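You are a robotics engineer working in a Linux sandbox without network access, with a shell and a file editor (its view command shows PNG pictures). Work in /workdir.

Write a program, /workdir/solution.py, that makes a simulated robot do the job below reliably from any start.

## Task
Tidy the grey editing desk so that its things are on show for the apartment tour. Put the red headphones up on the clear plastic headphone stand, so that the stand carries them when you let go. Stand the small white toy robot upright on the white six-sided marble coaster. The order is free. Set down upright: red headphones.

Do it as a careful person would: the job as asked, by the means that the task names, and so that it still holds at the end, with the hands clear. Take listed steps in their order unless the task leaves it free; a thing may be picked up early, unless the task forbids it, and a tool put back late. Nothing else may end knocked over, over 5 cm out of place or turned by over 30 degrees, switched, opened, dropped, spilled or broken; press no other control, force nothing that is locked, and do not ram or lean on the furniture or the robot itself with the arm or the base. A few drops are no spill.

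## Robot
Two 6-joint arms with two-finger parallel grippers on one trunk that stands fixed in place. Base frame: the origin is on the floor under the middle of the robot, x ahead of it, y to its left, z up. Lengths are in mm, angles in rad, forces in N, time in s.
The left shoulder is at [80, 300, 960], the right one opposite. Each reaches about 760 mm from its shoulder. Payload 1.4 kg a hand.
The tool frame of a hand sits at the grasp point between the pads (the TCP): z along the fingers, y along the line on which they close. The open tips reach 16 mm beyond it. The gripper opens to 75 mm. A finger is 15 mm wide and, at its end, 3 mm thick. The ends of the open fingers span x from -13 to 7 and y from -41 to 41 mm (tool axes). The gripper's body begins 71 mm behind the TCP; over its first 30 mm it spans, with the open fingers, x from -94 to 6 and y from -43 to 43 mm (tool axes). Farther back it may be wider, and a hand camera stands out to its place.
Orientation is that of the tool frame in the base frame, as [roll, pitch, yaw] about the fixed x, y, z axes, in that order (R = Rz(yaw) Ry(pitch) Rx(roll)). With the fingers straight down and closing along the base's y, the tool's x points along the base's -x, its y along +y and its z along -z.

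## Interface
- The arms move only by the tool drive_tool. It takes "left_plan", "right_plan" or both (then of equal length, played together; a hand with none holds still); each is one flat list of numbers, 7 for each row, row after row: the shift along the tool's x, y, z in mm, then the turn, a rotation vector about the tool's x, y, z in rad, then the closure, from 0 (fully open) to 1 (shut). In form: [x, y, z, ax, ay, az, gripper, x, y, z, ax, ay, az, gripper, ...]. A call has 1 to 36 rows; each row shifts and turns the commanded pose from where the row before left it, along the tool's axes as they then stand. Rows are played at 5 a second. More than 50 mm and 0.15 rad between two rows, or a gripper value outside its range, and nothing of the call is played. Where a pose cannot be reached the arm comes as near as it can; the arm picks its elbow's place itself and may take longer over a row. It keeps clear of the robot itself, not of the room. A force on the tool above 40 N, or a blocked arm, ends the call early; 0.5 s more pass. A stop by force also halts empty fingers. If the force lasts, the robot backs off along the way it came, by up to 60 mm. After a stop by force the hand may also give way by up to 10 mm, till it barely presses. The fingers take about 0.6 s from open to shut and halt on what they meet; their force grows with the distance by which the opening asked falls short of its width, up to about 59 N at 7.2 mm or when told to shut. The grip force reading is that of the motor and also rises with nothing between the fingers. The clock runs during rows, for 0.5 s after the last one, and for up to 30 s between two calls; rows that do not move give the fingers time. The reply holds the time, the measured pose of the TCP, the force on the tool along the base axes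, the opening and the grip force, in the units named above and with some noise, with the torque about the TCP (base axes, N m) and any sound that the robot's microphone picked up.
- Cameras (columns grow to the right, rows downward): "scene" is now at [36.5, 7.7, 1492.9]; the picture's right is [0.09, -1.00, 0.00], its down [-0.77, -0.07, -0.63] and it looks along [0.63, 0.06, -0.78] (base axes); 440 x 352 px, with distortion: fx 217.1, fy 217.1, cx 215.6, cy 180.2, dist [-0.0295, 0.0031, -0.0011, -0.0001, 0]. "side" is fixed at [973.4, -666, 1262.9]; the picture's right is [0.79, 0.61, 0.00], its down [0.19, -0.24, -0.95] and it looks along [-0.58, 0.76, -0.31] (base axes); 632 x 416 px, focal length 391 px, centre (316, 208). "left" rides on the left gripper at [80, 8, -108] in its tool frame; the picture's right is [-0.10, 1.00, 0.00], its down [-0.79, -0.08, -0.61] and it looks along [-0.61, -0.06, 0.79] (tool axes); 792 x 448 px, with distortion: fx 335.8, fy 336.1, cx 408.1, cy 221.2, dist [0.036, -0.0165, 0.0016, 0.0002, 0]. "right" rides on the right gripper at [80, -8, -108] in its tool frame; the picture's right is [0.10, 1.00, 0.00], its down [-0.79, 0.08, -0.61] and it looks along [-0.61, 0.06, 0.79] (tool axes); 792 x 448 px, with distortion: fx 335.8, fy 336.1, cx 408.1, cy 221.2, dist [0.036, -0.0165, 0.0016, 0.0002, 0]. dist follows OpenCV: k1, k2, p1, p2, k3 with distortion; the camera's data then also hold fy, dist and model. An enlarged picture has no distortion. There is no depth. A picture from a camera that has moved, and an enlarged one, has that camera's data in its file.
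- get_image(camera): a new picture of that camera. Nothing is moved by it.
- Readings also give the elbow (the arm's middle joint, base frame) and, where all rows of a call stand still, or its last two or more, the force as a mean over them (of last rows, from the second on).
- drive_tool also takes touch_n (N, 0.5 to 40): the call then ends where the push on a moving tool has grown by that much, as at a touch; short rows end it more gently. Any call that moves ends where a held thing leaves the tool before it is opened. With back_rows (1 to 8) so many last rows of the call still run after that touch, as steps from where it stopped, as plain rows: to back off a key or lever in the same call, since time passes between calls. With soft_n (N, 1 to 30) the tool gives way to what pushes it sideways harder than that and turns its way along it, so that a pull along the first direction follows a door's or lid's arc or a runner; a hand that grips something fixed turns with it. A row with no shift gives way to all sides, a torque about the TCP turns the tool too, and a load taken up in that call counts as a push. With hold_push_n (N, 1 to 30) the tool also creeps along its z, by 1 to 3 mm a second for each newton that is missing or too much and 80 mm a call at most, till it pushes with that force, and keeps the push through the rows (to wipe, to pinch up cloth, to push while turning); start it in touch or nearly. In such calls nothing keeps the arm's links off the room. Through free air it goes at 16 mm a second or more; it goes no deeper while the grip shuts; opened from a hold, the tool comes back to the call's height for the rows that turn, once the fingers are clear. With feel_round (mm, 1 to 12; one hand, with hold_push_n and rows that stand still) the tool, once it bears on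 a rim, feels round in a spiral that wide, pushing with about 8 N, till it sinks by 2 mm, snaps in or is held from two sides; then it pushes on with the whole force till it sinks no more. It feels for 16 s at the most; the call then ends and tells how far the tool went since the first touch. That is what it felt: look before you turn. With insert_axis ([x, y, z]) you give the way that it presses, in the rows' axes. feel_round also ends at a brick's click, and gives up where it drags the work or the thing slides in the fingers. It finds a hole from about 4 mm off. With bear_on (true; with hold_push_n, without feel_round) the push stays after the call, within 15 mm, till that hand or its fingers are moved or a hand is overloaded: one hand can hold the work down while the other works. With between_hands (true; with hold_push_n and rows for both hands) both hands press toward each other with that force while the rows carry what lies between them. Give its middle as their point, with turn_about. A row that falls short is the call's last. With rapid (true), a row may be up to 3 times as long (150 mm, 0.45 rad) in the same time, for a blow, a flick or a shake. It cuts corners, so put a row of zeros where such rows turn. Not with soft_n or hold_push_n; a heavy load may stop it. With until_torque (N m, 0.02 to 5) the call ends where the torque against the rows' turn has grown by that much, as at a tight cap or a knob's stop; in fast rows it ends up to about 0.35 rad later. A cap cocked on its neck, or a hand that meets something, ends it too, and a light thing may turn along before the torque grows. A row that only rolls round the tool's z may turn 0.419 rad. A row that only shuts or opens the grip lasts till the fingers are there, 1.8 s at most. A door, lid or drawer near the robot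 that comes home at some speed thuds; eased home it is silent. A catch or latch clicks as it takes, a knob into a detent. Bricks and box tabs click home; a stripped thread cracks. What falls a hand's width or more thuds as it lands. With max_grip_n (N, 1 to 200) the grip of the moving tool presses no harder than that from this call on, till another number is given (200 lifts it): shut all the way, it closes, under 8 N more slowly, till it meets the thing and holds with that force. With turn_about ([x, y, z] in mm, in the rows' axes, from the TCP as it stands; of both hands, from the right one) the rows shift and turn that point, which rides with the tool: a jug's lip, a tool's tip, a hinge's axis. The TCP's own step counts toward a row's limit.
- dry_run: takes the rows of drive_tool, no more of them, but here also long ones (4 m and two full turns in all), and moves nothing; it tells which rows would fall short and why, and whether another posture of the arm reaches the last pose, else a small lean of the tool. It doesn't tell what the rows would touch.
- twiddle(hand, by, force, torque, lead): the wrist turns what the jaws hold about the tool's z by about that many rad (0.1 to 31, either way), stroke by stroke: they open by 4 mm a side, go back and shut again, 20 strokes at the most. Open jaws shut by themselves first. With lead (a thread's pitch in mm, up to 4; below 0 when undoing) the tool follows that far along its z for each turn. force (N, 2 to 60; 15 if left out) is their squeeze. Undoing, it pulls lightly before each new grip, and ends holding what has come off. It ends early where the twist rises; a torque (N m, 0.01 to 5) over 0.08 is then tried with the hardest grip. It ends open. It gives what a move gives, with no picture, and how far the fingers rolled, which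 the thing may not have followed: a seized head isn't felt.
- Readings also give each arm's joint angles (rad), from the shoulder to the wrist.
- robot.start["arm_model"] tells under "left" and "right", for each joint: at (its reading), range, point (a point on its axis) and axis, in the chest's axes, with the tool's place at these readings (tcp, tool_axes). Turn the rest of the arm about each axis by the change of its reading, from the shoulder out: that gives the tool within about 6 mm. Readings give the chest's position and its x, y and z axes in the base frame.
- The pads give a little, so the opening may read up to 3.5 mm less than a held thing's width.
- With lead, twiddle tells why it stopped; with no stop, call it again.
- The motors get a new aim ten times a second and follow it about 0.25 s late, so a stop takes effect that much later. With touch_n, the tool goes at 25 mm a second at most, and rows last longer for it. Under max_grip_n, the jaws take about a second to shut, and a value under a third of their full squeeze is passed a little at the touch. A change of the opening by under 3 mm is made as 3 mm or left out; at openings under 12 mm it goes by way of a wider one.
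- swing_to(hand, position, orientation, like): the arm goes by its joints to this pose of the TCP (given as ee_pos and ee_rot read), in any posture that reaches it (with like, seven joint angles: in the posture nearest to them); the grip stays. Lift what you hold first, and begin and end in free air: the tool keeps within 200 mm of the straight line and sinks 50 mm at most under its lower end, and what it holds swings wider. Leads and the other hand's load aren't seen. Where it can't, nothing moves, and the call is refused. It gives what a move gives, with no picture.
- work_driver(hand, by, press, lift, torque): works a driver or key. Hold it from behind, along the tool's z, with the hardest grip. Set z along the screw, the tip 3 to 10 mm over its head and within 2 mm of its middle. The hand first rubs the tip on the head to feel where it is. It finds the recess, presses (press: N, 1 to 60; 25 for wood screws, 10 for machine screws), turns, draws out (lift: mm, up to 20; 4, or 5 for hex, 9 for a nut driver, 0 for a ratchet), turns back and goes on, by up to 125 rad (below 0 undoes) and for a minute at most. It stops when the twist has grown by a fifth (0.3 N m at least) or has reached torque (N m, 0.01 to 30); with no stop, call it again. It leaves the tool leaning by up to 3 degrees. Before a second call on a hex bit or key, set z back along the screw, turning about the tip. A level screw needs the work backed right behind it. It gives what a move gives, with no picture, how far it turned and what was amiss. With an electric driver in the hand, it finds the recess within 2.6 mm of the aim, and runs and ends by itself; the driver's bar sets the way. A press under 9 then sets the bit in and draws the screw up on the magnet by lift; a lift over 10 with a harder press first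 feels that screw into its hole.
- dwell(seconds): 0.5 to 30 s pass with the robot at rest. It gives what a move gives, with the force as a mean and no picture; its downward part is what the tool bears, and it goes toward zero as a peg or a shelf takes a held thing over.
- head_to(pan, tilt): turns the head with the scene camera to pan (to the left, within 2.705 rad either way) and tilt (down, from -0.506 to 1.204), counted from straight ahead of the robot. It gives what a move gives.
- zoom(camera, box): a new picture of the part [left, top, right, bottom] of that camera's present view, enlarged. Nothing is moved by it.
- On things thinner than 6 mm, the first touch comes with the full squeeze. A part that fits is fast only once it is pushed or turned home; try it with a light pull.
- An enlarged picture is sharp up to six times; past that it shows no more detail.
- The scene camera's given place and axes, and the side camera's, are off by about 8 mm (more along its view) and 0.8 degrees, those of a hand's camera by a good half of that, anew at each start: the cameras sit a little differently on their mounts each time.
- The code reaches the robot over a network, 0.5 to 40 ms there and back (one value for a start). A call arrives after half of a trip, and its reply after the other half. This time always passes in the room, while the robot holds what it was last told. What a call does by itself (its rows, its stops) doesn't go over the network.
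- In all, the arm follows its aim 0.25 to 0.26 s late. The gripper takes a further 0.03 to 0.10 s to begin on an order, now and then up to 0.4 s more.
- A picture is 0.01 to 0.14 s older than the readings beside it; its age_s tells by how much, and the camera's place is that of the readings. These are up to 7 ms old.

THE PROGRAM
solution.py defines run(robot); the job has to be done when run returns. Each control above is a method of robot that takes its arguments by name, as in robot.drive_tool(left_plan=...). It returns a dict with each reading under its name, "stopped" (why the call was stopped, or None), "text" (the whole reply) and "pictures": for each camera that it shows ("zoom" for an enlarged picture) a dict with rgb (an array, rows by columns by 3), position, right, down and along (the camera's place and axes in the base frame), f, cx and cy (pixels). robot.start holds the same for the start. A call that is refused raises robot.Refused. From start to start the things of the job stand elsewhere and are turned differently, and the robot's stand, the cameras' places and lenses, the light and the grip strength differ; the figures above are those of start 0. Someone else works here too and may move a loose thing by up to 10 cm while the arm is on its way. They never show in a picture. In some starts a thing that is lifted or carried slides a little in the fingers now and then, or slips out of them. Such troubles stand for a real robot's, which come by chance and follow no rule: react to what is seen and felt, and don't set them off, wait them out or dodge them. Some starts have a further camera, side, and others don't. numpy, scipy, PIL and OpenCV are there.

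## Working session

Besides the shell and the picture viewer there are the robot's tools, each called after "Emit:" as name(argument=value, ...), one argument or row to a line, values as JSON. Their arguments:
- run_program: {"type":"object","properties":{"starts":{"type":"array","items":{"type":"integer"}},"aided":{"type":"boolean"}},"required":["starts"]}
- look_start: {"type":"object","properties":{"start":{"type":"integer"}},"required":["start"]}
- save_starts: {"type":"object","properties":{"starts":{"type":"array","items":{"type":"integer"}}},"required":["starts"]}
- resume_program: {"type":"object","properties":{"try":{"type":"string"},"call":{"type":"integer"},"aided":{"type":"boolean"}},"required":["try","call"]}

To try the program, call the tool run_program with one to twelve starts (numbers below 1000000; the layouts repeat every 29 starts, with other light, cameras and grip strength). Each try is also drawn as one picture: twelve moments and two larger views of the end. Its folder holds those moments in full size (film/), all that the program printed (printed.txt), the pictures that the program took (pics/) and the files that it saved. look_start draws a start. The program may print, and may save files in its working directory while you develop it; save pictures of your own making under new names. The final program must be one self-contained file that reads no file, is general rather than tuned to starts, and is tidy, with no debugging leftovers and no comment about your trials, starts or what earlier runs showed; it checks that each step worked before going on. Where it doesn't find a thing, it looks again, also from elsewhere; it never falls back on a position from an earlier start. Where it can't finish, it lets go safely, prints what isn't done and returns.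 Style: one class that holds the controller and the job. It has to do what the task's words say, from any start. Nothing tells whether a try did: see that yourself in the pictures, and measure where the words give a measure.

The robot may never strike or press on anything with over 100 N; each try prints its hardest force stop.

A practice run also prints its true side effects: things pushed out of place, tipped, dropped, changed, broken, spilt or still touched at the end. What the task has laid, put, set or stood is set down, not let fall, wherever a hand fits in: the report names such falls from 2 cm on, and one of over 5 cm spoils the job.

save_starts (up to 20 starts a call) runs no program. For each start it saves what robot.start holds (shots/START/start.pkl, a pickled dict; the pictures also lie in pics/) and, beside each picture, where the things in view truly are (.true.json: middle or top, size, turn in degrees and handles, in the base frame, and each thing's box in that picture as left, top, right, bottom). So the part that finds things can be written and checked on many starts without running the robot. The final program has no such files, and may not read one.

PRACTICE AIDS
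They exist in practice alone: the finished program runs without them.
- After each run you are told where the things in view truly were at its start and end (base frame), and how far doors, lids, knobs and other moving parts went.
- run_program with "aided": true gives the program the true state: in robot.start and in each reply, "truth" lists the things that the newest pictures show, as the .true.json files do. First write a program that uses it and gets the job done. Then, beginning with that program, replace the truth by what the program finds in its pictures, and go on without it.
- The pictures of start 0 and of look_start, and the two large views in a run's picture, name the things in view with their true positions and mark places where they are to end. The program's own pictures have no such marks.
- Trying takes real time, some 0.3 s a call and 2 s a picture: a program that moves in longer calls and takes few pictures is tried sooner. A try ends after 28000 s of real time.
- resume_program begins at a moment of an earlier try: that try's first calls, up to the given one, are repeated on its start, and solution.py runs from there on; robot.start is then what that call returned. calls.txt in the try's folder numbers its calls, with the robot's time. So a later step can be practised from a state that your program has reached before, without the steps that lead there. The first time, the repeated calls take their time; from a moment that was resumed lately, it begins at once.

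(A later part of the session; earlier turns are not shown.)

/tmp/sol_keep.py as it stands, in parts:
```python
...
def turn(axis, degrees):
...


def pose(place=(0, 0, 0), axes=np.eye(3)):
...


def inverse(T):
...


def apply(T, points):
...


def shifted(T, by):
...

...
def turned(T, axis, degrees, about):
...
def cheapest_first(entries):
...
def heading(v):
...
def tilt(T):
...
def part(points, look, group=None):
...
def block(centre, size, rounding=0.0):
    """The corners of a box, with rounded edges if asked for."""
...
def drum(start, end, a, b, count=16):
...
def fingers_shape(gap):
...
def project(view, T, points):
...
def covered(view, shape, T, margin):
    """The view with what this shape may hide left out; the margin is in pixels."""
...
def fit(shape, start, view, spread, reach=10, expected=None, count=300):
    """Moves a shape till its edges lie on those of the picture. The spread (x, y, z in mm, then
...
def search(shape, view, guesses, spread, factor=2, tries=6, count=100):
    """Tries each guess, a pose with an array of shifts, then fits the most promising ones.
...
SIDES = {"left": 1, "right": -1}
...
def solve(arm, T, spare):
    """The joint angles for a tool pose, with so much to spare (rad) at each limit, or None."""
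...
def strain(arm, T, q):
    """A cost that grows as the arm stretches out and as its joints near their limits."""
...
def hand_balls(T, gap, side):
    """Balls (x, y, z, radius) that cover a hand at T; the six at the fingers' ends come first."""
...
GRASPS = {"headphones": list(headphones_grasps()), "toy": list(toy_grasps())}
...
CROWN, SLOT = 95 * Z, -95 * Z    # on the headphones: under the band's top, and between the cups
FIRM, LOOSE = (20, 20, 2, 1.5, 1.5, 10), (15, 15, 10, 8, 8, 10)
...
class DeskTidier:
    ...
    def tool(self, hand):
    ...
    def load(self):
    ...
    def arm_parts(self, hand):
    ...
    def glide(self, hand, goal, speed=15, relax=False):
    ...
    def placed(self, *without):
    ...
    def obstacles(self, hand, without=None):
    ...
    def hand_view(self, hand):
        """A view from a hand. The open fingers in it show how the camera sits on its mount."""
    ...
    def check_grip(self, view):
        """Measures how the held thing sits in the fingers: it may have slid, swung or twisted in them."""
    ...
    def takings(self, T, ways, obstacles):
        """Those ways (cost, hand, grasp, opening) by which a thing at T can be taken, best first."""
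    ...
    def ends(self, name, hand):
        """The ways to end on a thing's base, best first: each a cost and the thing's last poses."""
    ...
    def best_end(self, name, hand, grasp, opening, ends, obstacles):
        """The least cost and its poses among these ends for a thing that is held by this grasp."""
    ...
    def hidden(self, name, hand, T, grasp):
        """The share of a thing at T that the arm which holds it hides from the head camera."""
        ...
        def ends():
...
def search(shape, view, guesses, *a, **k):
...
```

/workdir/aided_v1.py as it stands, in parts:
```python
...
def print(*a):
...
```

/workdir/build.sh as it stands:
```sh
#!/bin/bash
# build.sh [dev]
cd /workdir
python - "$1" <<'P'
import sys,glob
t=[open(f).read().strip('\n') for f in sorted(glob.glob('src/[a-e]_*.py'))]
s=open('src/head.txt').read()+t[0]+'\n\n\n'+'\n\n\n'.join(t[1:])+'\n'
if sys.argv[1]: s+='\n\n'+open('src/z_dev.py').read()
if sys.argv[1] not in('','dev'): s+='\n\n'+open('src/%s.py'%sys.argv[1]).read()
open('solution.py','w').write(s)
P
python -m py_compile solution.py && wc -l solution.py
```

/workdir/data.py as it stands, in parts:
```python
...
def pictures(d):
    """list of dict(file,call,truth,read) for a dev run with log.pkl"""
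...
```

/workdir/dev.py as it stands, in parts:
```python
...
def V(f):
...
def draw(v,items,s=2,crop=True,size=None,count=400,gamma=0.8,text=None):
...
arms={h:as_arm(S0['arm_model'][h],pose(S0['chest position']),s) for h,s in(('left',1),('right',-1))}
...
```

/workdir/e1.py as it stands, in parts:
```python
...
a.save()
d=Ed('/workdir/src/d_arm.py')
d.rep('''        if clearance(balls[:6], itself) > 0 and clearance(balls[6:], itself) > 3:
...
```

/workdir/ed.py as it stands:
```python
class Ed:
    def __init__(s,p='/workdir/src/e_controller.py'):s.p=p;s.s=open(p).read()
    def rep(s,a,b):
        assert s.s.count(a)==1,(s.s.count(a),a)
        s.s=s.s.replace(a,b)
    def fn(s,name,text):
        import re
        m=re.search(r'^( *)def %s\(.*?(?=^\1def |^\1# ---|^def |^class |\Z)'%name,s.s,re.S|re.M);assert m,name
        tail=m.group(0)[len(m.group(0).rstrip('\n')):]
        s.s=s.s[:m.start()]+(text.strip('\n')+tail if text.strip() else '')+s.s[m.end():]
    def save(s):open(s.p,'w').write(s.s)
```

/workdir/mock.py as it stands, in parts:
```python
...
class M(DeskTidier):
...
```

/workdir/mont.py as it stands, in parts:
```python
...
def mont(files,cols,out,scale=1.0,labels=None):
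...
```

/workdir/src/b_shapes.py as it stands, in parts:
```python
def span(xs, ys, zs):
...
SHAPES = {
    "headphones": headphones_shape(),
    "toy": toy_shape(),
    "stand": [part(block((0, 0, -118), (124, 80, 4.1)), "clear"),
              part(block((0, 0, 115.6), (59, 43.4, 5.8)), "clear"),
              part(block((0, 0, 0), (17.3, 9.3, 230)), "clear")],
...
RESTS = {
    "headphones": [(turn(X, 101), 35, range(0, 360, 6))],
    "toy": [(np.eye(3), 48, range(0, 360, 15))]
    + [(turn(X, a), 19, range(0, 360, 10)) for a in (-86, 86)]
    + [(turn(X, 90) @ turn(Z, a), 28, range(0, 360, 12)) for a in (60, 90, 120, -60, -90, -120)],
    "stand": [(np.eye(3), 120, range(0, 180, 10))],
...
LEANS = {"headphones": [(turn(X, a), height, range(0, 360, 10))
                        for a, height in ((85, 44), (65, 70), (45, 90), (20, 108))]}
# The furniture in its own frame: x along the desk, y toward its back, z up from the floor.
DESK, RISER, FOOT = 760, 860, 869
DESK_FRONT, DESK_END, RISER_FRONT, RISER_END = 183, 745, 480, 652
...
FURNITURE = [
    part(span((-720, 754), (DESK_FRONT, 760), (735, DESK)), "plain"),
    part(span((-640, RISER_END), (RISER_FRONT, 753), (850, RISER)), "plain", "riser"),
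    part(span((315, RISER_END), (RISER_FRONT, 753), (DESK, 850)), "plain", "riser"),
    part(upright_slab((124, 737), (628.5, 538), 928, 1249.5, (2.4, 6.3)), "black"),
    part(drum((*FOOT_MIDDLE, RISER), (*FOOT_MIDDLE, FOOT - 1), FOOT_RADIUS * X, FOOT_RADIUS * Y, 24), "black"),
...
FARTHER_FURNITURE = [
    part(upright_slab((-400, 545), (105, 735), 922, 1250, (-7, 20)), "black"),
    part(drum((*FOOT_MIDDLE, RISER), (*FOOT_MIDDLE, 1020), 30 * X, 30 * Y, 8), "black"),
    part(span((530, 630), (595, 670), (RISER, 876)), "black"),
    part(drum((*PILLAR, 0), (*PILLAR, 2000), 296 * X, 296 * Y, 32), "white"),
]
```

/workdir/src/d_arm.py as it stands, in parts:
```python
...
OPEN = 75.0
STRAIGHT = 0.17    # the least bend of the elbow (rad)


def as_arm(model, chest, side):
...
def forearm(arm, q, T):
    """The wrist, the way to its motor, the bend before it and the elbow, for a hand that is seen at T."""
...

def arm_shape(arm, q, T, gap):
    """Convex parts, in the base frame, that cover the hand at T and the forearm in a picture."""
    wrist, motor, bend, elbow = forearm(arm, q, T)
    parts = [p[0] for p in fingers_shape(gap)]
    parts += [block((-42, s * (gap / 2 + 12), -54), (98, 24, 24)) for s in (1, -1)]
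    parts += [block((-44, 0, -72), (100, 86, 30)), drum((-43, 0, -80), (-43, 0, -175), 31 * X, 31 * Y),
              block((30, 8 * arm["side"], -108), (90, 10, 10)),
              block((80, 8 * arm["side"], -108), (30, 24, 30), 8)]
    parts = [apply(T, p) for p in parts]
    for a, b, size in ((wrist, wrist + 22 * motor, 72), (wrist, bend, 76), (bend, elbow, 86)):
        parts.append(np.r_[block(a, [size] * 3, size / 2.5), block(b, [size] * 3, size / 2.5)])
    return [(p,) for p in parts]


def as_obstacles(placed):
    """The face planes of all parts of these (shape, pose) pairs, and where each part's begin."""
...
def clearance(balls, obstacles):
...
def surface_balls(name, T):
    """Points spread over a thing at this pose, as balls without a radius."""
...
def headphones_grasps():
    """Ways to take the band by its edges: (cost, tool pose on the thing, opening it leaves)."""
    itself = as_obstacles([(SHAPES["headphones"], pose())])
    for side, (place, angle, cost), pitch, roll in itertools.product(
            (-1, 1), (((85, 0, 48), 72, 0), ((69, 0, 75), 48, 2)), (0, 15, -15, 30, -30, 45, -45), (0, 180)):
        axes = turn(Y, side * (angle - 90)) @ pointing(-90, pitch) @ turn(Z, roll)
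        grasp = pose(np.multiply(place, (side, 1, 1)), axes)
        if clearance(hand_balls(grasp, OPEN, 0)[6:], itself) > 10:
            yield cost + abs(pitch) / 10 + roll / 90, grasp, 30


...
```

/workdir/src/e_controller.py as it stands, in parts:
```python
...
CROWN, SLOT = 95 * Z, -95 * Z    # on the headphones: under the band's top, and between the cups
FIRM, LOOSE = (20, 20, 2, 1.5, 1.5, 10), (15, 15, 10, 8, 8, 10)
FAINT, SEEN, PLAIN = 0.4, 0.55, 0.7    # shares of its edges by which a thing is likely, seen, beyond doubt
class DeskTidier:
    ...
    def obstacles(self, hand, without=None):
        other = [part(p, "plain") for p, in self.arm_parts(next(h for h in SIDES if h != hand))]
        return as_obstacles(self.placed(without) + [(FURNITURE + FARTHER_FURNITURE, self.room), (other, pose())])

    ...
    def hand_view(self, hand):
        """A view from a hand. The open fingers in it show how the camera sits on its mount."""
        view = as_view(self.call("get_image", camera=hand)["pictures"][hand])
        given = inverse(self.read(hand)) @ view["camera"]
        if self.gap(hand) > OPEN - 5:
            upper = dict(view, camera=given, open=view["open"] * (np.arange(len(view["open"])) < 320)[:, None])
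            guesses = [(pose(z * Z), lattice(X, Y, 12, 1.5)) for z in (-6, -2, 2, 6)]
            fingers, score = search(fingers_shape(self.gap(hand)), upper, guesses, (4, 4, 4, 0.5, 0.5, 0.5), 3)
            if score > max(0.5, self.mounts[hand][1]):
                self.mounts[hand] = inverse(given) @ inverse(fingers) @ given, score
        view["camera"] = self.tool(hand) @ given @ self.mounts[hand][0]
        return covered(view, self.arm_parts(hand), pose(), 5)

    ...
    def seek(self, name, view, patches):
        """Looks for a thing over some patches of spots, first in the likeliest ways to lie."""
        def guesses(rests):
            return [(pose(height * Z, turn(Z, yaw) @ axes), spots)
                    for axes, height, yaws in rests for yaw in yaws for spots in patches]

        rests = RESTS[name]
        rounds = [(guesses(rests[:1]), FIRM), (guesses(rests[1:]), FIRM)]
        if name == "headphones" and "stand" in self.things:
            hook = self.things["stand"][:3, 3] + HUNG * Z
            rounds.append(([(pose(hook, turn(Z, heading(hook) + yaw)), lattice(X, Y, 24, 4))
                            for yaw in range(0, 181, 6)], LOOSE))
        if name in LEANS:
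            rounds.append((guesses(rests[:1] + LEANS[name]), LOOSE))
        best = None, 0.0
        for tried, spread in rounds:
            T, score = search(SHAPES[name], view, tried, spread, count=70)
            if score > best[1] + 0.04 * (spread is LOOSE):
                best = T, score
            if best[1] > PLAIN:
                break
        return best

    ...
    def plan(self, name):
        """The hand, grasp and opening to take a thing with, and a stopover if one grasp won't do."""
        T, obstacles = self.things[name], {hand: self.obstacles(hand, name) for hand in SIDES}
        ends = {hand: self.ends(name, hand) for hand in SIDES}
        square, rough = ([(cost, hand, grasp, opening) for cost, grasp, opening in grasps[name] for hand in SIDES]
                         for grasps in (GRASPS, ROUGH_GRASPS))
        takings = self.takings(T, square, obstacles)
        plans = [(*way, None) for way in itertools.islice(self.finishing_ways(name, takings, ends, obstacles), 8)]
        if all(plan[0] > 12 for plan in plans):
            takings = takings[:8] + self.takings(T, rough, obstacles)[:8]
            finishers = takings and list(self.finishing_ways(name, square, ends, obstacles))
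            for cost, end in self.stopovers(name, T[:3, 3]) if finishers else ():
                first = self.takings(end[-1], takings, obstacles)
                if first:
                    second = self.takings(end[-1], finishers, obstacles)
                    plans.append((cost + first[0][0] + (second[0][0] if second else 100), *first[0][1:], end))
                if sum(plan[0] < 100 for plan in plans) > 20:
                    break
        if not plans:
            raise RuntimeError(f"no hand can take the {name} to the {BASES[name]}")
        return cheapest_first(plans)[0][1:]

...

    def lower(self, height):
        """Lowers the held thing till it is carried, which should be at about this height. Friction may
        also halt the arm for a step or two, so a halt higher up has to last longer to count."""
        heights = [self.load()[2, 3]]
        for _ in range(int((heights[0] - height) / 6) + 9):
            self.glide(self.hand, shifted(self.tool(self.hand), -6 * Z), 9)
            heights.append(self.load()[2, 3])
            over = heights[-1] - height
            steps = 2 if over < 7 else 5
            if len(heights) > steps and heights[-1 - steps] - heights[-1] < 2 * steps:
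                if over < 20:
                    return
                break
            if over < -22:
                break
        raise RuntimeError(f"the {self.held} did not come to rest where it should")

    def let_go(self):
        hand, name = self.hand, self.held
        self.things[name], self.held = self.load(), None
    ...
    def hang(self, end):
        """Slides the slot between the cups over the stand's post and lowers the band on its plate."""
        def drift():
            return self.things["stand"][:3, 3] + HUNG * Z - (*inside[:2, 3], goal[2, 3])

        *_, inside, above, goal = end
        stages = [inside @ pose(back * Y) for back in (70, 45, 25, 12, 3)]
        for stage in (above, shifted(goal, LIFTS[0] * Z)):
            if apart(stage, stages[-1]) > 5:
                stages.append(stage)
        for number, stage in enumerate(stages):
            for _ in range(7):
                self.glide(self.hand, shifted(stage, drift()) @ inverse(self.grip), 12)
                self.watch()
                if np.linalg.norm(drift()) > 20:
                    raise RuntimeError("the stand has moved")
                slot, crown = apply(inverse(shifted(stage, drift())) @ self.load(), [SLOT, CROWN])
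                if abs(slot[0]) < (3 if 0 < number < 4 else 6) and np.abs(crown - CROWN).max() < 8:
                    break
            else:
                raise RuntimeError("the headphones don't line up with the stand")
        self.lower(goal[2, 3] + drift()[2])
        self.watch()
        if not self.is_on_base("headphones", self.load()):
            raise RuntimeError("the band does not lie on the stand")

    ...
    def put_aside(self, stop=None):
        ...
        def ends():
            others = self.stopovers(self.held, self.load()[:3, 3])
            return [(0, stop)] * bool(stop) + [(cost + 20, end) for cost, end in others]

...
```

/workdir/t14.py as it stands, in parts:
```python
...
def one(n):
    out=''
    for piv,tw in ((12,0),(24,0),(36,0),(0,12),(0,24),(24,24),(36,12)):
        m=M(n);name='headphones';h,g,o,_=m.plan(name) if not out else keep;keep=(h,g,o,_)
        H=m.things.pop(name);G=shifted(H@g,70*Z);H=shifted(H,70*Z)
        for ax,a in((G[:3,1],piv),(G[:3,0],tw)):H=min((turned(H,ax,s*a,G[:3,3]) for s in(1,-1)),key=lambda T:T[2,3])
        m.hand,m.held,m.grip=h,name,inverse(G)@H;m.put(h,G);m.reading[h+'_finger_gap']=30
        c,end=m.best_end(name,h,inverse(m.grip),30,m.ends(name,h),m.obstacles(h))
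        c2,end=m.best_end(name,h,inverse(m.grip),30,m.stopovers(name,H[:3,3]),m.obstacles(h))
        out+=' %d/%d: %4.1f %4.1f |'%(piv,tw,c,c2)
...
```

```bash
cd /workdir && python - <<'E'
from ed import Ed
e=Ed('src/d_arm.py')
e.rep("yield cost + abs(pitch) / 10 + roll / 90, grasp, 30","yield cost + abs(pitch + 15) / 8 + roll / 90, grasp, 30")
e.rep('''    """Ways to take the band by its edges: (cost, tool pose on the thing, opening it leaves)."""''',
'''    """Ways to take the band by its edges: (cost, tool pose on the thing, opening it leaves).
    Fingers that slant toward the band's top leave room for the cups to droop."""''')
e.rep('''STRAIGHT = 0.17    # the least bend of the elbow (rad)
''','''STRAIGHT = 0.17    # the least bend of the elbow (rad)
TRUNK = [part(span((-150, 160), (-400, 400), (0, 990)), "plain")]
''')
e.save()
e=Ed()
e.rep('''        return as_obstacles(self.placed(without) + [(FURNITURE + FARTHER_FURNITURE, self.room), (other, pose())])''',
'''        fixed = [(FURNITURE + FARTHER_FURNITURE, self.room), (TRUNK, pose(self.bias)), (other, pose())]
        return as_obstacles(self.placed(without) + fixed)''')
e.rep('''        best = None, 0.0
        for poses in (swung, twisted):
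            found = search(SHAPES[self.held], view, [(T, shifts) for T in poses], (6, 6, 6, 4, 4, 4), factor, 5)
''','''        best = fit(SHAPES[self.held], load, view, IN_HAND)
        for poses in (swung, twisted):
            found = search(SHAPES[self.held], view, [(T, shifts) for T in poses], IN_HAND, factor)
''')
e.rep("FIRM, LOOSE = (20, 20, 2, 1.5, 1.5, 10), (15, 15, 10, 8, 8, 10)","FIRM, LOOSE, IN_HAND = (20, 20, 2, 1.5, 1.5, 10), (15, 15, 10, 8, 8, 10), (6, 6, 6, 4, 4, 4)")
e.fn('lower','''
    def lower(self, height):
        """Lowers the held thing till it is carried, which should be at about this height. Friction may
        also halt the arm, most of all at first, so a halt higher up has to last longer to count."""
        start, heights = self.tool(self.hand), [self.load()[2, 3]]
        for _ in range(int((heights[0] - height) / 6) + 14):
            off = (start - self.tool(self.hand))[:2, 3]
            self.glide(self.hand, shifted(self.tool(self.hand), (*off / 2, -6)), 9)
            heights.append(self.load()[2, 3])
            over = heights[-1] - height
            steps = 2 if over < 7 else 5 if heights[-1] < heights[0] - 5 else 8
            if len(heights) > steps and heights[-1 - steps] - heights[-1] < min(2 * steps, 8):
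                if over < 20:
                    return
                break
            if over < -22:
                break
        raise RuntimeError(f"the {self.held} did not come to rest where it should")
''')
e.rep("and np.abs(crown - CROWN).max() < 8:","and (abs(crown - CROWN) < (8, 8, 13)).all():")
e.fn('stopovers','''
    def stopovers(self, name, near, rests):
        """The ways to end in one of these rests on a free part of the desk, best first."""
        others, found = as_obstacles(self.placed(name) + [(FURNITURE[1:], self.room)]), []
        for spot in apply(self.room, span(range(130, 700, 70), ((DESK_FRONT + RISER_FRONT) / 2,), (DESK,))):
            for (number, (axes, height, _)), yaw in itertools.product(enumerate(rests), range(0, 360, 30)):
                stop = pose(spot + height * Z, turn(Z, yaw) @ axes)
                free = clearance(surface_balls(name, stop), others)
                if free > 15:
                    cost = np.linalg.norm(spot - near) / 100 + 3 * min(number, 2) + 100 / free
                    found.append((cost, (shifted(stop, 40 * Z), stop)))
        return cheapest_first(found)
''')
e.rep("self.stopovers(name, T[:3, 3]) if finishers","self.stopovers(name, T[:3, 3], RESTS[name]) if finishers")
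e.rep('''            others = self.stopovers(self.held, self.load()[:3, 3])
''','''            rests = RESTS[self.held] + LEANS.get(self.held, [])[:2]
            others = self.stopovers(self.held, self.load()[:3, 3], rests)
''')
e.save()
e=Ed('src/b_shapes.py')
e.rep("((85, 44), (65, 70), (45, 90), (20, 108))","((85, 47), (65, 69), (45, 88), (20, 108))")
e.save()
E
sed -i "s/m.stopovers(name,H\[:3,3\])/m.stopovers(name,H[:3,3],RESTS[name]+LEANS[name][:2])/" t14.py
export OMP_NUM_THREADS=1 OPENBLAS_NUM_THREADS=1; time python t14.py
```

```text
 0 g0 12/0:  inf  3.6 | 24/0:  inf  5.7 | 36/0:  inf  6.9 | 0/12:  0.5  4.1 | 0/24:  0.5  5.0 | 24/24:  0.7  6.1 | 36/12:  inf  6.3 |
 1 g0 12/0:  4.9  3.7 | 24/0:  5.5  5.9 | 36/0:  inf  7.6 | 0/12:  0.3  4.1 | 0/24:  0.4  5.1 | 24/24:  0.5  6.4 | 36/12:  5.6  6.6 |
 2 g3 12/0:  2.1  3.5 | 24/0:  7.5  3.5 | 36/0: 14.2  4.5 | 0/12:  1.0  3.9 | 0/24:  0.5  5.0 | 24/24:  1.3  4.9 | 36/12:  4.4  6.1 |
 3 g3 12/0:  0.8  3.5 | 24/0:  2.5  3.5 | 36/0:  inf  4.7 | 0/12:  0.4  3.9 | 0/24:  0.5  5.0 | 24/24:  1.2  4.9 | 36/12:  8.6  5.3 |
 4 g0 12/0:  5.1  3.7 | 24/0:  5.8  5.9 | 36/0:  inf  7.5 | 0/12:  0.8  4.1 | 0/24:  2.4  5.0 | 24/24:  1.1  6.1 | 36/12:  5.8  6.5 |
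 5 g3 12/0:  0.3  3.7 | 24/0:  2.9  3.7 | 36/0:  inf  5.0 | 0/12:  0.4  4.0 | 0/24:  0.7  5.1 | 24/24:  0.9  5.0 | 36/12:  5.1  6.0 |
 6 g0 12/0:  inf  3.6 | 24/0:  8.6  5.7 | 36/0:  inf  7.3 | 0/12:  1.6  4.1 | 0/24:  1.2  5.0 | 24/24:  0.5  6.1 | 36/12:  6.4  6.3 |
 7 g3 12/0:  1.4  3.6 | 24/0:  6.4  3.6 | 36/0:  7.3  4.6 | 0/12:  1.4  3.9 | 0/24:  0.6  5.0 | 24/24:  0.3  4.9 | 36/12:  1.9  6.2 |
 8 g0 12/0:  6.9  3.6 | 24/0:  6.1  5.7 | 36/0:  inf  7.3 | 0/12:  0.5  4.1 | 0/24:  1.3  5.0 | 24/24:  0.4  6.1 | 36/12:  5.2  6.3 |
 9 g3 12/0:  3.6  3.5 | 24/0: 10.3  3.5 | 36/0: 12.6  4.5 | 0/12:  1.9  3.9 | 0/24:  1.1  5.0 | 24/24:  0.8  4.9 | 36/12:  2.7  6.1 |
10 g3 12/0:  3.1  3.6 | 24/0: 10.1  3.7 | 36/0: 10.4  4.7 | 0/12:  1.4  3.9 | 0/24:  0.8  5.1 | 24/24:  0.6  5.0 | 36/12:  2.5  6.3 |
11 g3 12/0:  1.5  3.5 | 24/0:  2.9  3.7 | 36/0:  6.2  4.7 | 0/12:  1.7  4.0 | 0/24:  2.9  5.0 | 24/24:  1.3  4.9 | 36/12:  1.9  6.1 |
12 g3 12/0:  0.7  3.5 | 24/0:  3.8  3.5 | 36/0:  4.2  4.5 | 0/12:  0.9  3.9 | 0/24:  0.5  5.0 | 24/24:  0.3  4.9 | 36/12:  0.7  6.1 |
13 g0 12/0:  5.4  3.6 | 24/0:  6.3  5.7 | 36/0:  inf  7.3 | 0/12:  0.6  4.1 | 0/24:  0.3  5.0 | 24/24:  0.8  6.1 | 36/12:  6.4  6.3 |
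14 g0 12/0:  9.7  3.6 | 24/0:  7.3  5.7 | 36/0:  inf  6.9 | 0/12:  0.8  4.1 | 0/24:  0.3  5.0 | 24/24:  0.2  6.1 | 36/12:  5.8  6.3 |
15 g3 12/0:  1.4  3.5 | 24/0:  6.4  3.7 | 36/0:  7.3  4.7 | 0/12:  2.0  4.0 | 0/24:  1.9  5.0 | 24/24:  0.5  4.9 | 36/12:  1.9  6.1 |
16 g3 12/0:  1.7  3.5 | 24/0:  4.0  3.5 | 36/0:  4.5  4.5 | 0/12:  2.2  3.9 | 0/24:  2.1  5.0 | 24/24:  2.0  4.9 | 36/12:  2.9  6.1 |
17 g3 12/0:  1.2  3.5 | 24/0:  5.7  3.5 | 36/0:  6.7  4.7 | 0/12:  1.0  3.9 | 0/24:  0.5  5.0 | 24/24:  0.5  4.9 | 36/12:  2.3  5.3 |
18 g0 12/0:  8.3  3.6 | 24/0:  7.0  5.7 | 36/0:  inf  7.3 | 0/12:  0.7  4.1 | 0/24:  0.3  5.0 | 24/24:  0.2  6.1 | 36/12:  5.6  6.3 |
19 g3 12/0:  3.2  3.5 | 24/0:  9.5  3.5 | 36/0: 10.8  4.7 | 0/12:  1.0  3.9 | 0/24:  1.3  5.0 | 24/24:  1.3  4.9 | 36/12:  3.6  5.1 |
20 g3 12/0:  1.2  3.5 | 24/0:  5.8  3.5 | 36/0:  inf  4.7 | 0/12:  0.3  3.9 | 0/24:  0.5  5.0 | 24/24:  1.7  4.9 | 36/12:  inf  5.3 |
21 g10 12/0:  3.1  4.6 | 24/0:  6.6  4.6 | 36/0:  inf  5.9 | 0/12:  0.8  5.6 | 0/24:  0.9  6.3 | 24/24:  5.7  6.3 | 36/12:  inf  6.6 |
22 g3 12/0:  1.2  3.5 | 24/0:  3.1  3.7 | 36/0:  6.0  4.8 | 0/12:  1.8  4.0 | 0/24:  3.3  5.0 | 24/24:  1.2  4.9 | 36/12:  2.2  5.6 |
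23 g0 12/0:  inf  3.7 | 24/0:  inf  5.9 | 36/0:  inf  7.5 | 0/12:  1.0  4.1 | 0/24:  2.5  5.0 | 24/24:  1.5  6.1 | 36/12:  inf  6.5 |
24 g3 12/0:  3.7  3.5 | 24/0:  9.6  3.7 | 36/0:  8.0  4.7 | 0/12:  1.5  4.0 | 0/24:  0.9  5.0 | 24/24:  0.9  4.9 | 36/12:  1.9  6.1 |
25 g3 12/0:  4.5  3.5 | 24/0:  9.2  3.5 | 36/0:  inf  4.7 | 0/12:  1.6  3.9 | 0/24:  2.3  5.0 | 24/24:  4.3  4.9 | 36/12:  inf  5.3 |
26 g0 12/0:  4.8  3.6 | 24/0:  5.1  5.7 | 36/0:  inf  7.2 | 0/12:  0.4  4.1 | 0/24:  1.1  5.0 | 24/24:  0.4  6.1 | 36/12:  5.3  6.3 |
27 g3 12/0:  inf  3.5 | 24/0:  inf  3.5 | 36/0:  inf  4.5 | 0/12: 11.1  3.9 | 0/24: 10.3  5.0 | 24/24: 12.6  4.9 | 36/12:  inf  6.1 |
28 g3 12/0:  5.1  3.5 | 24/0:  9.7  3.5 | 36/0:  inf  4.5 | 0/12:  2.0  3.9 | 0/24:  2.3  5.0 | 24/24:  4.6  4.9 | 36/12:  inf  6.1 |
real	0m42.797s
user	1m15.506s
sys	0m0.165s
```

```bash
cd /workdir && export OMP_NUM_THREADS=1 OPENBLAS_NUM_THREADS=1; cat > t17.py <<'E'
from mock import *
for n in (0,6,23):
    m=M(n);name='headphones';h='right';ob={k:m.obstacles(k,name) for k in SIDES};ends=m.ends(name,h)
    H=m.things[name]
    for gi in (0,3,7,10):
        c,g,o=GRASPS[name][gi]
        t=m.takings(H,[(c,h,g,o)],ob);c2,end=m.best_end(name,h,g,o,ends,ob[h])
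        if end is None or not t:print(n,gi,'no');continue
        q=solve(m.arms[h],end[-1]@g,0)
        print(n,gi,'take %.1f end %.1f'%(t[0][0],c2),'yaw',round(heading(end[-1][:3,0])),'hid %.2f'%m.hidden(name,h,end[2],g),'strain %.1f'%strain(m.arms[h],end[-1]@g,q),(q*57.3).round())
    g=GRASPS[name][0][1];end=m.best_end(name,h,g,30,ends,ob[h])[1]
    for piv in (0,12,24):
        G=end[-1]@turned(g,g[:3,1],0,g[:3,3]);out=[]
        Hh=shifted(H,70*Z);Gh=Hh@g;Hh=min((turned(Hh,Gh[:3,1],s*piv,Gh[:3,3]) for s in(1,-1)),key=lambda T:T[2,3]);G=end[-1]@inverse(Hh)@Gh
        for gap in (30,46,56):
            b=hand_balls(G,gap,-1);cl=[clearance(b[k:k+1],ob[h]) for k in range(len(b))];out.append((round(min(cl)),int(np.argmin(cl))))
        print('  piv',piv,out)
E
python t17.py
```

```text
0 0 take 2.7 end 1.6 yaw 87 hid 0.10 strain 0.0 [ -4.  33. 119. -62.  89. -18.]
0 3 no
0 7 no
0 10 no
  piv 0 [(14, 4), (15, 10), (12, 10)]
  piv 12 [(9, 4), (7, 10), (6, 8)]
  piv 24 [(1, 8), (-3, 8), (-5, 8)]
6 0 take 2.7 end 4.6 yaw 100 hid 0.08 strain 0.1 [ -9.  45.  95. -50.  71. -18.]
6 3 no
6 7 no
6 10 take 3.6 end 5.1 yaw 100 hid 0.07 strain 0.4 [ -9.  49.  97. -69.  61. -37.]
  piv 0 [(19, 10), (13, 10), (8, 10)]
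  piv 12 [(10, 10), (7, 10), (6, 10)]
  piv 24 [(12, 8), (6, 8), (1, 8)]
23 0 take 3.3 end 2.5 yaw 88 hid 0.11 strain 0.0 [ -6.  47.  92. -49.  86. -18.]
23 3 no
23 7 no
23 10 take 3.6 end 2.7 yaw 82 hid 0.14 strain 0.1 [ -4.  49.  96. -66.  84. -42.]
  piv 0 [(14, 4), (12, 10), (9, 10)]
  piv 12 [(10, 4), (7, 10), (5, 8)]
  piv 24 [(5, 8), (-1, 8), (-4, 8)]
```

```bash
cd /workdir && export OMP_NUM_THREADS=1 OPENBLAS_NUM_THREADS=1; cat > t18.py <<'E'
from mock import *
P={p['call']:p for p in pictures('runs/017_start211')}
m=M(8);m.hand,m.held='left','toy';m.grip=inverse(GRASPS['toy'][23][1])
for c in (86,92,96,99,102,105,108,111,114,117,120,123,127):
    p=P[c];m.reading=p['read'];m.call=lambda *a,**k:{'pictures':{'left':load(p['file'])}}
    if c==86:m.hand_view('left');continue
    m.check_grip(None);t=p['truth']['toy'];print(c,m.grip[:3,3],'%.0f'%tilt(m.load()),t['tilt'],m.load()[:3,3]-t['centre'])
E
python t18.py; time python mock.py | cut -c1-170 | grep -v '^$' | awk '{print}' | grep '!!\|NOGOAL\|STOP\|^27\|^21\|^0 '
```

```text
92 [-23.6  -0.6  21.3] 90 88 [ 7.6 -2.1  1.7]
96 [-19.6  -0.7  16.2] 80 80 [-2.9 -6.9 -1. ]
99 [-20.4  -0.4  17.2] 65 63 [-3.2 -5.3 -4.1]
102 [-19.7  -0.8  18.7] 43 44 [-4.4 -2.7 -7.2]
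105 [-20.1  -1.3  18.5] 26 25 [-5.3 -2.4 -6.1]
108 [-18.8  -1.7  25.4] 21 28 [ -1.4   1.4 -11. ]
111 [-11.5   1.1  30.5] 3 24 [  7.    1.8 -11. ]
114 [-7.7  1.  22.5] 23 1 [5.  3.6 1. ]
117 [-12.4   1.7  31.7] 22 3 [ 9.4  5.3 -8.9]
120 [-12.2   1.7  29.6] 1 23 [  7.5   3.9 -10.5]
123 [-12.4   0.9  31.8] 14 9 [  7.8   4.9 -10.7]
127 [-12.4   1.5  29.7] 3 24 [  7.2   2.5 -10.4]
0 hea  right g0 0.2s | 237/237 0.0s cost 1.6 az -2 off 0 tilt 0 yaw 87>87 lift 28 | 486/486 0.1s top 933 | 281/281 0.0s
0 toy  left g4 0.2s | 257/257 0.0s down839 cost 2.5 az -30 off 15 tilt 0 | 203/203 0.0s top 858 | 495/494 0.3s
21 hea  right g10 0.2s | 203/203 0.0s cost 1.9 az 2 off 0 tilt 0 yaw 82>82 lift 28 | 480/480 0.3s top 933 | 372/372 0.0s
21 toy  left g0 0.1s | 308/308 0.0s down839 cost 0.0 az -40 off 0 tilt 0 | 167/167 0.0s top 858 | 487/487 0.0s
27 hea  right g3 1.4s | 249/249 0.0s cost 14.0 az -35 off 10 tilt 0 yaw 85>49 lift 85 | 484/484 0.1s top 990 | 370/370 0.0s
27 toy  left g0 0.1s | 258/258 0.0s down839 cost 0.0 az -40 off 0 tilt 0 | 188/188 0.0s top 858 | 486/486 0.0s
real	0m27.521s
user	0m26.923s
sys	0m0.091s
```

```bash
cd /workdir && export OMP_NUM_THREADS=1 OPENBLAS_NUM_THREADS=1; cat > t18.py <<'E'
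from mock import *
P={p['call']:p for p in pictures('runs/017_start211')}
m=M(8);m.hand,m.held='left','toy';m.grip=inverse(GRASPS['toy'][23][1]);ims=[]
for c in (86,92,96,99,102,105,108,111,114,117,120,123,127):
    p=P[c];m.reading=p['read'];m.call=lambda *a,**k:{'pictures':{'left':load(p['file'])}}
    if c==86:m.hand_view('left');continue
    v=m.hand_view('left');v['bgr']=V(p['file'])['bgr']
    if c==99:g99=m.grip
    if c>=99:
        out=[]
        for reach in (10,5,3):
            T,s=fit(SHAPES['toy'],m.tool('left')@g99,v,IN_HAND,reach);out.append('%.2f %s'%(s,(inverse(m.tool('left'))@T)[:3,3]))
        print('   ',out)
        if c in(108,111,117):ims.append(draw(v,[(SHAPES['toy'],T)],3,True,420,text='%.2f'%s))
    m.check_grip(None);t=p['truth']['toy'];T,s=fit(SHAPES['toy'],m.load(),v,IN_HAND,3);print(c,m.grip[:3,3],'%.0f'%tilt(m.load()),t['tilt'],'%.2f'%s)
    if c in(108,111,117):ims.append(draw(v,[(SHAPES['toy'],m.load())],3,True,420,text='%.2f'%s))
mont(ims[0::2]+ims[1::2],3,'v/a.png')
E
python t18.py
```

```text
92 [-23.6  -0.6  21.3] 90 88 0.64
96 [-19.6  -0.7  16.2] 80 80 0.49
    ['0.59 [-20.4  -0.4  17.2]', '0.61 [-20.4  -0.3  17.2]', '0.61 [-20.4  -0.2  17.2]']
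99 [-20.4  -0.4  17.2] 65 63 0.59
    ['0.54 [-20.   -0.7  18.6]', '0.53 [-21.6  -0.3  18.1]', '0.53 [-21.6  -0.3  18.1]']
102 [-19.7  -0.8  18.7] 43 44 0.51
    ['0.59 [-21.7  -0.5  17.3]', '0.59 [-21.7  -0.5  17.3]', '0.59 [-21.7  -0.5  17.3]']
105 [-20.1  -1.3  18.5] 26 25 0.58
    ['0.59 [-21.    0.   17.6]', '0.59 [-21.    0.   17.6]', '0.58 [-20.9   0.   17.6]']
108 [-18.8  -1.7  25.4] 21 28 0.49
    ['0.62 [-19.8  -0.8  18.7]', '0.60 [-21.7  -0.3  18.3]', '0.60 [-21.8  -0.3  18.3]']
111 [-11.5   1.1  30.5] 3 24 0.52
    ['0.66 [-19.6   0.3  18.9]', '0.65 [-19.5  -1.1  18.9]', '0.65 [-19.5  -1.   18.8]']
114 [-7.7  1.  22.5] 23 1 0.52
    ['0.62 [-20.9  -0.   17.4]', '0.62 [-20.9  -0.   17.4]', '0.62 [-20.9  -0.   17.4]']
117 [-12.4   1.7  31.7] 22 3 0.49
    ['0.48 [-21.5  -0.7  26.1]', '0.58 [-21.1  -0.2  17.8]', '0.58 [-21.1  -0.2  17.8]']
120 [-12.2   1.7  29.6] 1 23 0.51
    ['0.61 [-21.1  -0.1  17.5]', '0.60 [-21.1  -0.1  17.5]', '0.60 [-21.1  -0.1  17.5]']
123 [-12.4   0.9  31.8] 14 9 0.50
    ['0.58 [-21.4  -0.2  17.8]', '0.58 [-21.5  -0.1  17.8]', '0.58 [-21.4  -0.2  17.8]']
127 [-12.4   1.5  29.7] 3 24 0.52
```

View /workdir/v/a.png

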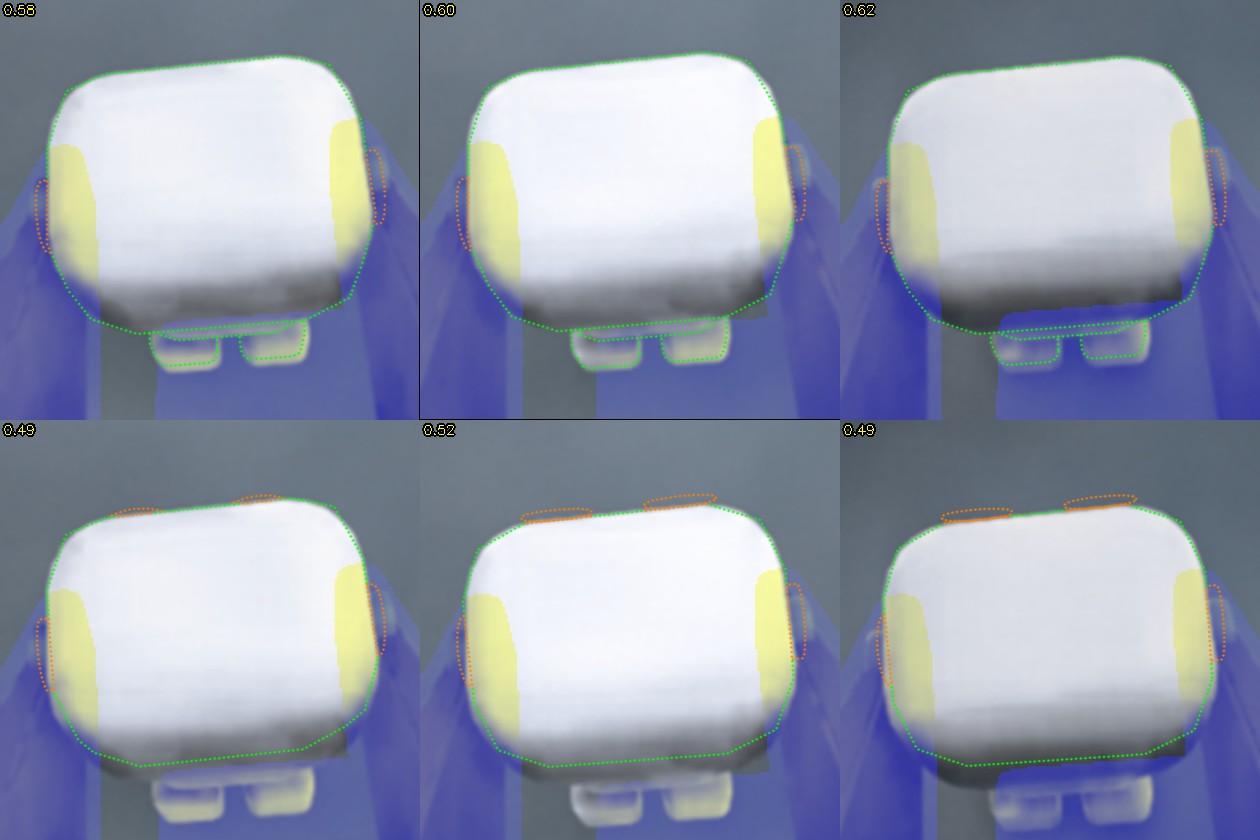

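```bash
cd /workdir && export OMP_NUM_THREADS=1 OPENBLAS_NUM_THREADS=1; python - <<'E'
from ed import Ed
e=Ed('src/d_arm.py')
e.fn('arm_shape','''
def hand_shape(gap, side):
    """Convex parts that cover a hand in a picture."""
    parts = [p[0] for p in fingers_shape(gap)]
    parts += [block((-42, s * (gap / 2 + 12), -54), (98, 24, 24)) for s in (1, -1)]
    parts += [block((-44, 0, -72), (100, 86, 30)), drum((-43, 0, -80), (-43, 0, -175), 31 * X, 31 * Y),
              block((30, 8 * side, -108), (90, 10, 10)), block((80, 8 * side, -108), (30, 24, 30), 8)]
    return [(p,) for p in parts]


def arm_shape(arm, q, T, gap):
    """Convex parts, in the base frame, that cover the hand at T and the forearm in a picture."""
    wrist, motor, bend, elbow = forearm(arm, q, T)
    parts = [apply(T, p) for p, in hand_shape(gap, arm["side"])]
    for a, b, size in ((wrist, wrist + 22 * motor, 72), (wrist, bend, 76), (bend, elbow, 86)):
        parts.append(np.r_[block(a, [size] * 3, size / 2.5), block(b, [size] * 3, size / 2.5)])
    return [(p,) for p in parts]
''')
e.save()
e=Ed()
e.rep("return covered(view, self.arm_parts(hand), pose(), 5)","return covered(view, hand_shape(self.gap(hand), SIDES[hand]), self.tool(hand), 5)")
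e.rep("best = fit(SHAPES[self.held], load, view, IN_HAND)","best = fit(SHAPES[self.held], load, view, IN_HAND, 5)")
e.save()
E
python t18.py; python t13.py
```

```text
92 [-23.6  -0.7  21.3] 90 88 0.64
96 [-19.6  -0.6  16.2] 80 80 0.49
    ['0.59 [-20.4  -0.4  17.2]', '0.61 [-20.4  -0.3  17.2]', '0.61 [-20.4  -0.3  17.2]']
99 [-20.4  -0.3  17.2] 65 63 0.61
    ['0.54 [-20.   -0.3  18.5]', '0.53 [-21.6  -0.3  18.1]', '0.53 [-21.6  -0.3  18.1]']
102 [-21.7  -0.3  18.1] 47 44 0.53
    ['0.59 [-21.7  -0.5  17.3]', '0.59 [-21.7  -0.5  17.3]', '0.59 [-21.7  -0.5  17.3]']
105 [-21.8  -0.5  17.4] 30 25 0.59
    ['0.58 [-20.9   0.   17.6]', '0.59 [-21.    0.   17.6]', '0.58 [-20.9   0.   17.6]']
108 [-21.1   0.1  17.5] 32 28 0.58
    ['0.62 [-19.8  -0.8  18.7]', '0.60 [-21.7  -0.3  18.3]', '0.60 [-21.8  -0.3  18.3]']
111 [-21.8  -0.3  18.3] 28 24 0.60
    ['0.66 [-19.6   0.3  18.9]', '0.65 [-19.5  -1.1  18.9]', '0.65 [-19.5  -1.1  18.8]']
114 [-19.6  -1.1  18.9] 1 1 0.65
    ['0.62 [-20.9  -0.   17.4]', '0.62 [-20.9  -0.   17.4]', '0.62 [-20.9  -0.   17.4]']
117 [-20.4  -0.4  17.9] 2 3 0.62
    ['0.48 [-21.5  -0.6  26.1]', '0.58 [-21.1  -0.2  17.8]', '0.58 [-21.1  -0.2  17.8]']
120 [-21.   -0.3  18. ] 25 23 0.58
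    ['0.61 [-21.1  -0.1  17.5]', '0.61 [-21.1  -0.1  17.5]', '0.60 [-21.1  -0.1  17.5]']
123 [-21.1  -0.1  17.6] 12 9 0.60
    ['0.58 [-21.4  -0.2  17.8]', '0.58 [-21.5  -0.2  17.8]', '0.58 [-21.4  -0.2  17.8]']
127 [-21.5  -0.1  17.8] 27 24 0.58
464 0.744070165945166 [437.4  62.1 795. ] [-5.8  2.1 -2.7] 0.5501955849816434
506 0.7540809884559885 [446.8  48.4 795. ] [ 2.1 -6.8 -0.9] 0.0
514 0.7450622294372294 [446.8  48.4 795. ] [ 3.7 -4.  -2.7] 0.553558434970995
517 0.7446902056277056 [446.8  48.4 795. ] [ 5.  -7.6 -3.4] 0.5383583382276141
```

View /workdir/v/a.png

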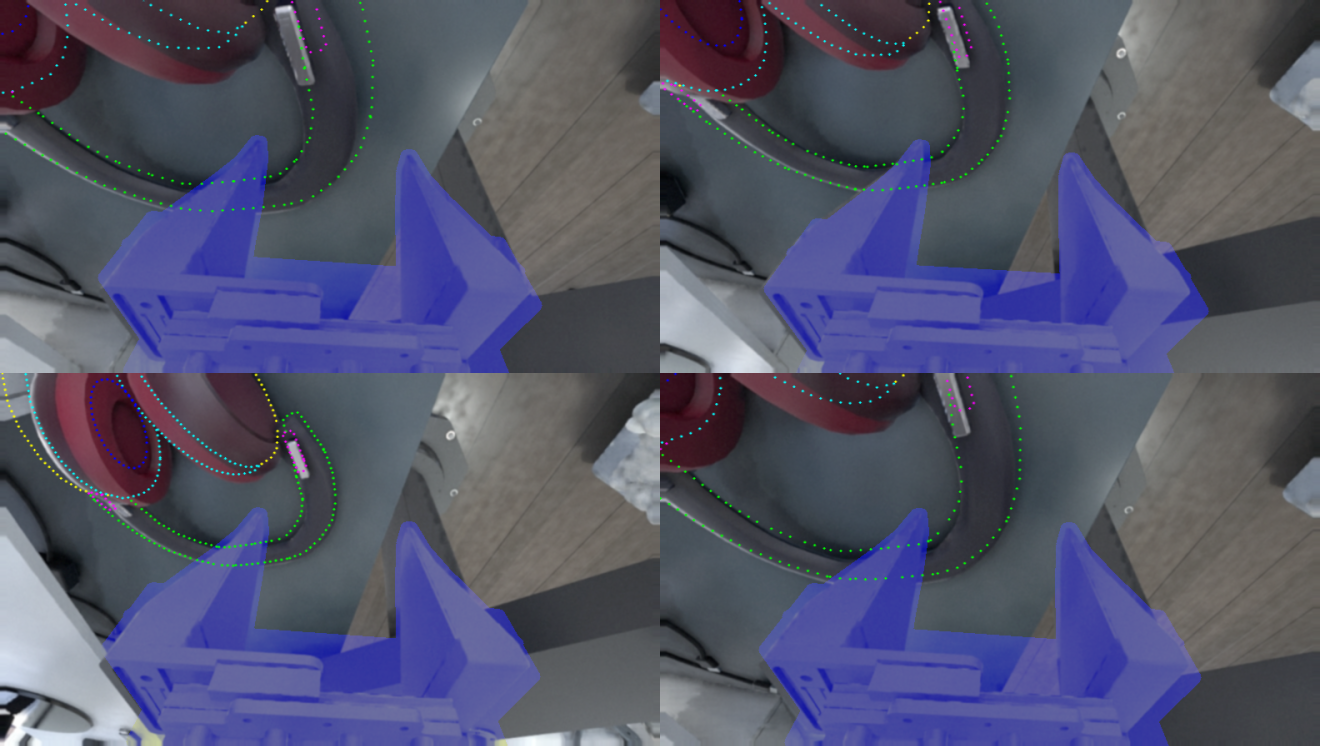

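```bash
cd /workdir && export OMP_NUM_THREADS=1 OPENBLAS_NUM_THREADS=1; cat > t19.py <<'E'
from mock import *
P={p['call']:p for p in pictures('runs/017_start211')}
m=M(8);m.hand,m.held='left','toy';m.grip=inverse(GRASPS['toy'][23][1]);ims=[]
for c in (86,108,111):
    p=P[c];m.reading=p['read'];m.call=lambda *a,**k:{'pictures':{'left':load(p['file'])}}
    v=m.hand_view('left');v['bgr']=V(p['file'])['bgr']
    if c>86:
        ims.append(draw(v,[],1,False,660))
        for k,pp in enumerate(hand_shape(m.gap('left'),1)):
            q=apply(inverse(v['camera'])@m.tool('left'),pp[0]);px=project(v,m.tool('left'),pp[0]);print(k,q[:,2].min().round(),px.min(0).round(),px.max(0).round(),end=' | ')
        print()
mont(ims,2,'v/a.png')
E
python t19.py
```

```text
0 134.0 [474. 179.] [497. 255.] | 1 121.0 [480. 204.] [520. 295.] | 2 91.0 [485. 227.] [606. 407.] | 3 137.0 [337. 190.] [364. 264.] | 4 125.0 [318. 216.] [364. 305.] | 5 96.0 [245. 240.] [365. 416.] | 6 83.0 [489. 269.] [625. 474.] | 7 87.0 [231. 286.] [381. 480.] | 8 67.0 [225. 314.] [639. 547.] | 9 11.0 [115. 442.] [1034. 3751.] | 10 6.0 [394. 248.] [908. 651.] | 11 -10.0 [-2425. -2197.] [5594. 5481.] | 
0 134.0 [475. 179.] [499. 255.] | 1 121.0 [481. 204.] [521. 295.] | 2 91.0 [487. 227.] [607. 407.] | 3 137.0 [338. 190.] [365. 264.] | 4 125.0 [319. 216.] [365. 305.] | 5 96.0 [247. 240.] [366. 416.] | 6 83.0 [490. 269.] [627. 474.] | 7 87.0 [233. 286.] [382. 480.] | 8 67.0 [227. 314.] [642. 547.] | 9 11.0 [122. 442.] [1041. 3736.] | 10 6.0 [409. 252.] [934. 651.] | 11 -10.0 [-2311. -2136.] [5707. 5539.] | 
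```

View /workdir/v/a.png

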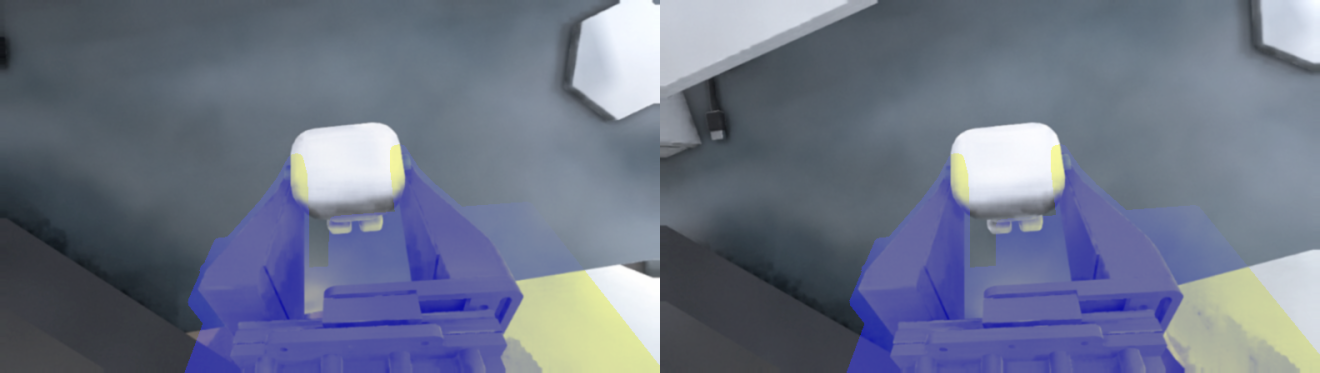

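```bash
cd /workdir && export OMP_NUM_THREADS=1 OPENBLAS_NUM_THREADS=1; python - <<'E'
from ed import Ed
e=Ed('src/d_arm.py')
e.fn('hand_shape','''
def gripper_shape(gap):
    """Convex parts that cover the fingers, their slides and the gripper's body in a picture."""
    slides = [(block((-42, side * (gap / 2 + 12), -54), (98, 24, 24)),) for side in (1, -1)]
    return fingers_shape(gap) + slides + [(block((-44, 0, -72), (100, 86, 30)),)]
''')
e.rep('''    parts = [apply(T, p) for p, in hand_shape(gap, arm["side"])]
''','''    parts = [p[0] for p in gripper_shape(gap)] + [
        drum((-43, 0, -80), (-43, 0, -175), 31 * X, 31 * Y), block((30, 8 * arm["side"], -108), (90, 10, 10)),
        block((80, 8 * arm["side"], -108), (30, 24, 30), 8)]
    parts = [apply(T, p) for p in parts]
''')
e.save()
e=Ed()
e.rep("hand_shape(self.gap(hand), SIDES[hand])","gripper_shape(self.gap(hand))")
e.save()
E
python t18.py | grep -v '^  '; ./build.sh dev
```

```text
92 [-23.9  -0.6  21.3] 91 88 0.65
96 [-20.4  -0.3  16.5] 81 80 0.46
99 [-21.   -0.2  17.3] 66 63 0.60
102 [-21.8  -0.2  18.2] 48 44 0.59
105 [-22.2  -0.3  18. ] 31 25 0.65
108 [-21.8   0.4  18. ] 33 28 0.62
111 [-22.   -0.1  18.2] 29 24 0.63
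114 [-22.   -0.1  18.3] 7 1 0.63
117 [-22.    0.2  17.8] 6 3 0.67
120 [-21.9   0.2  18.1] 27 23 0.60
123 [-22.    0.2  18.1] 13 9 0.63
127 [-22.2   0.1  18.4] 28 24 0.61
1455 solution.py
```

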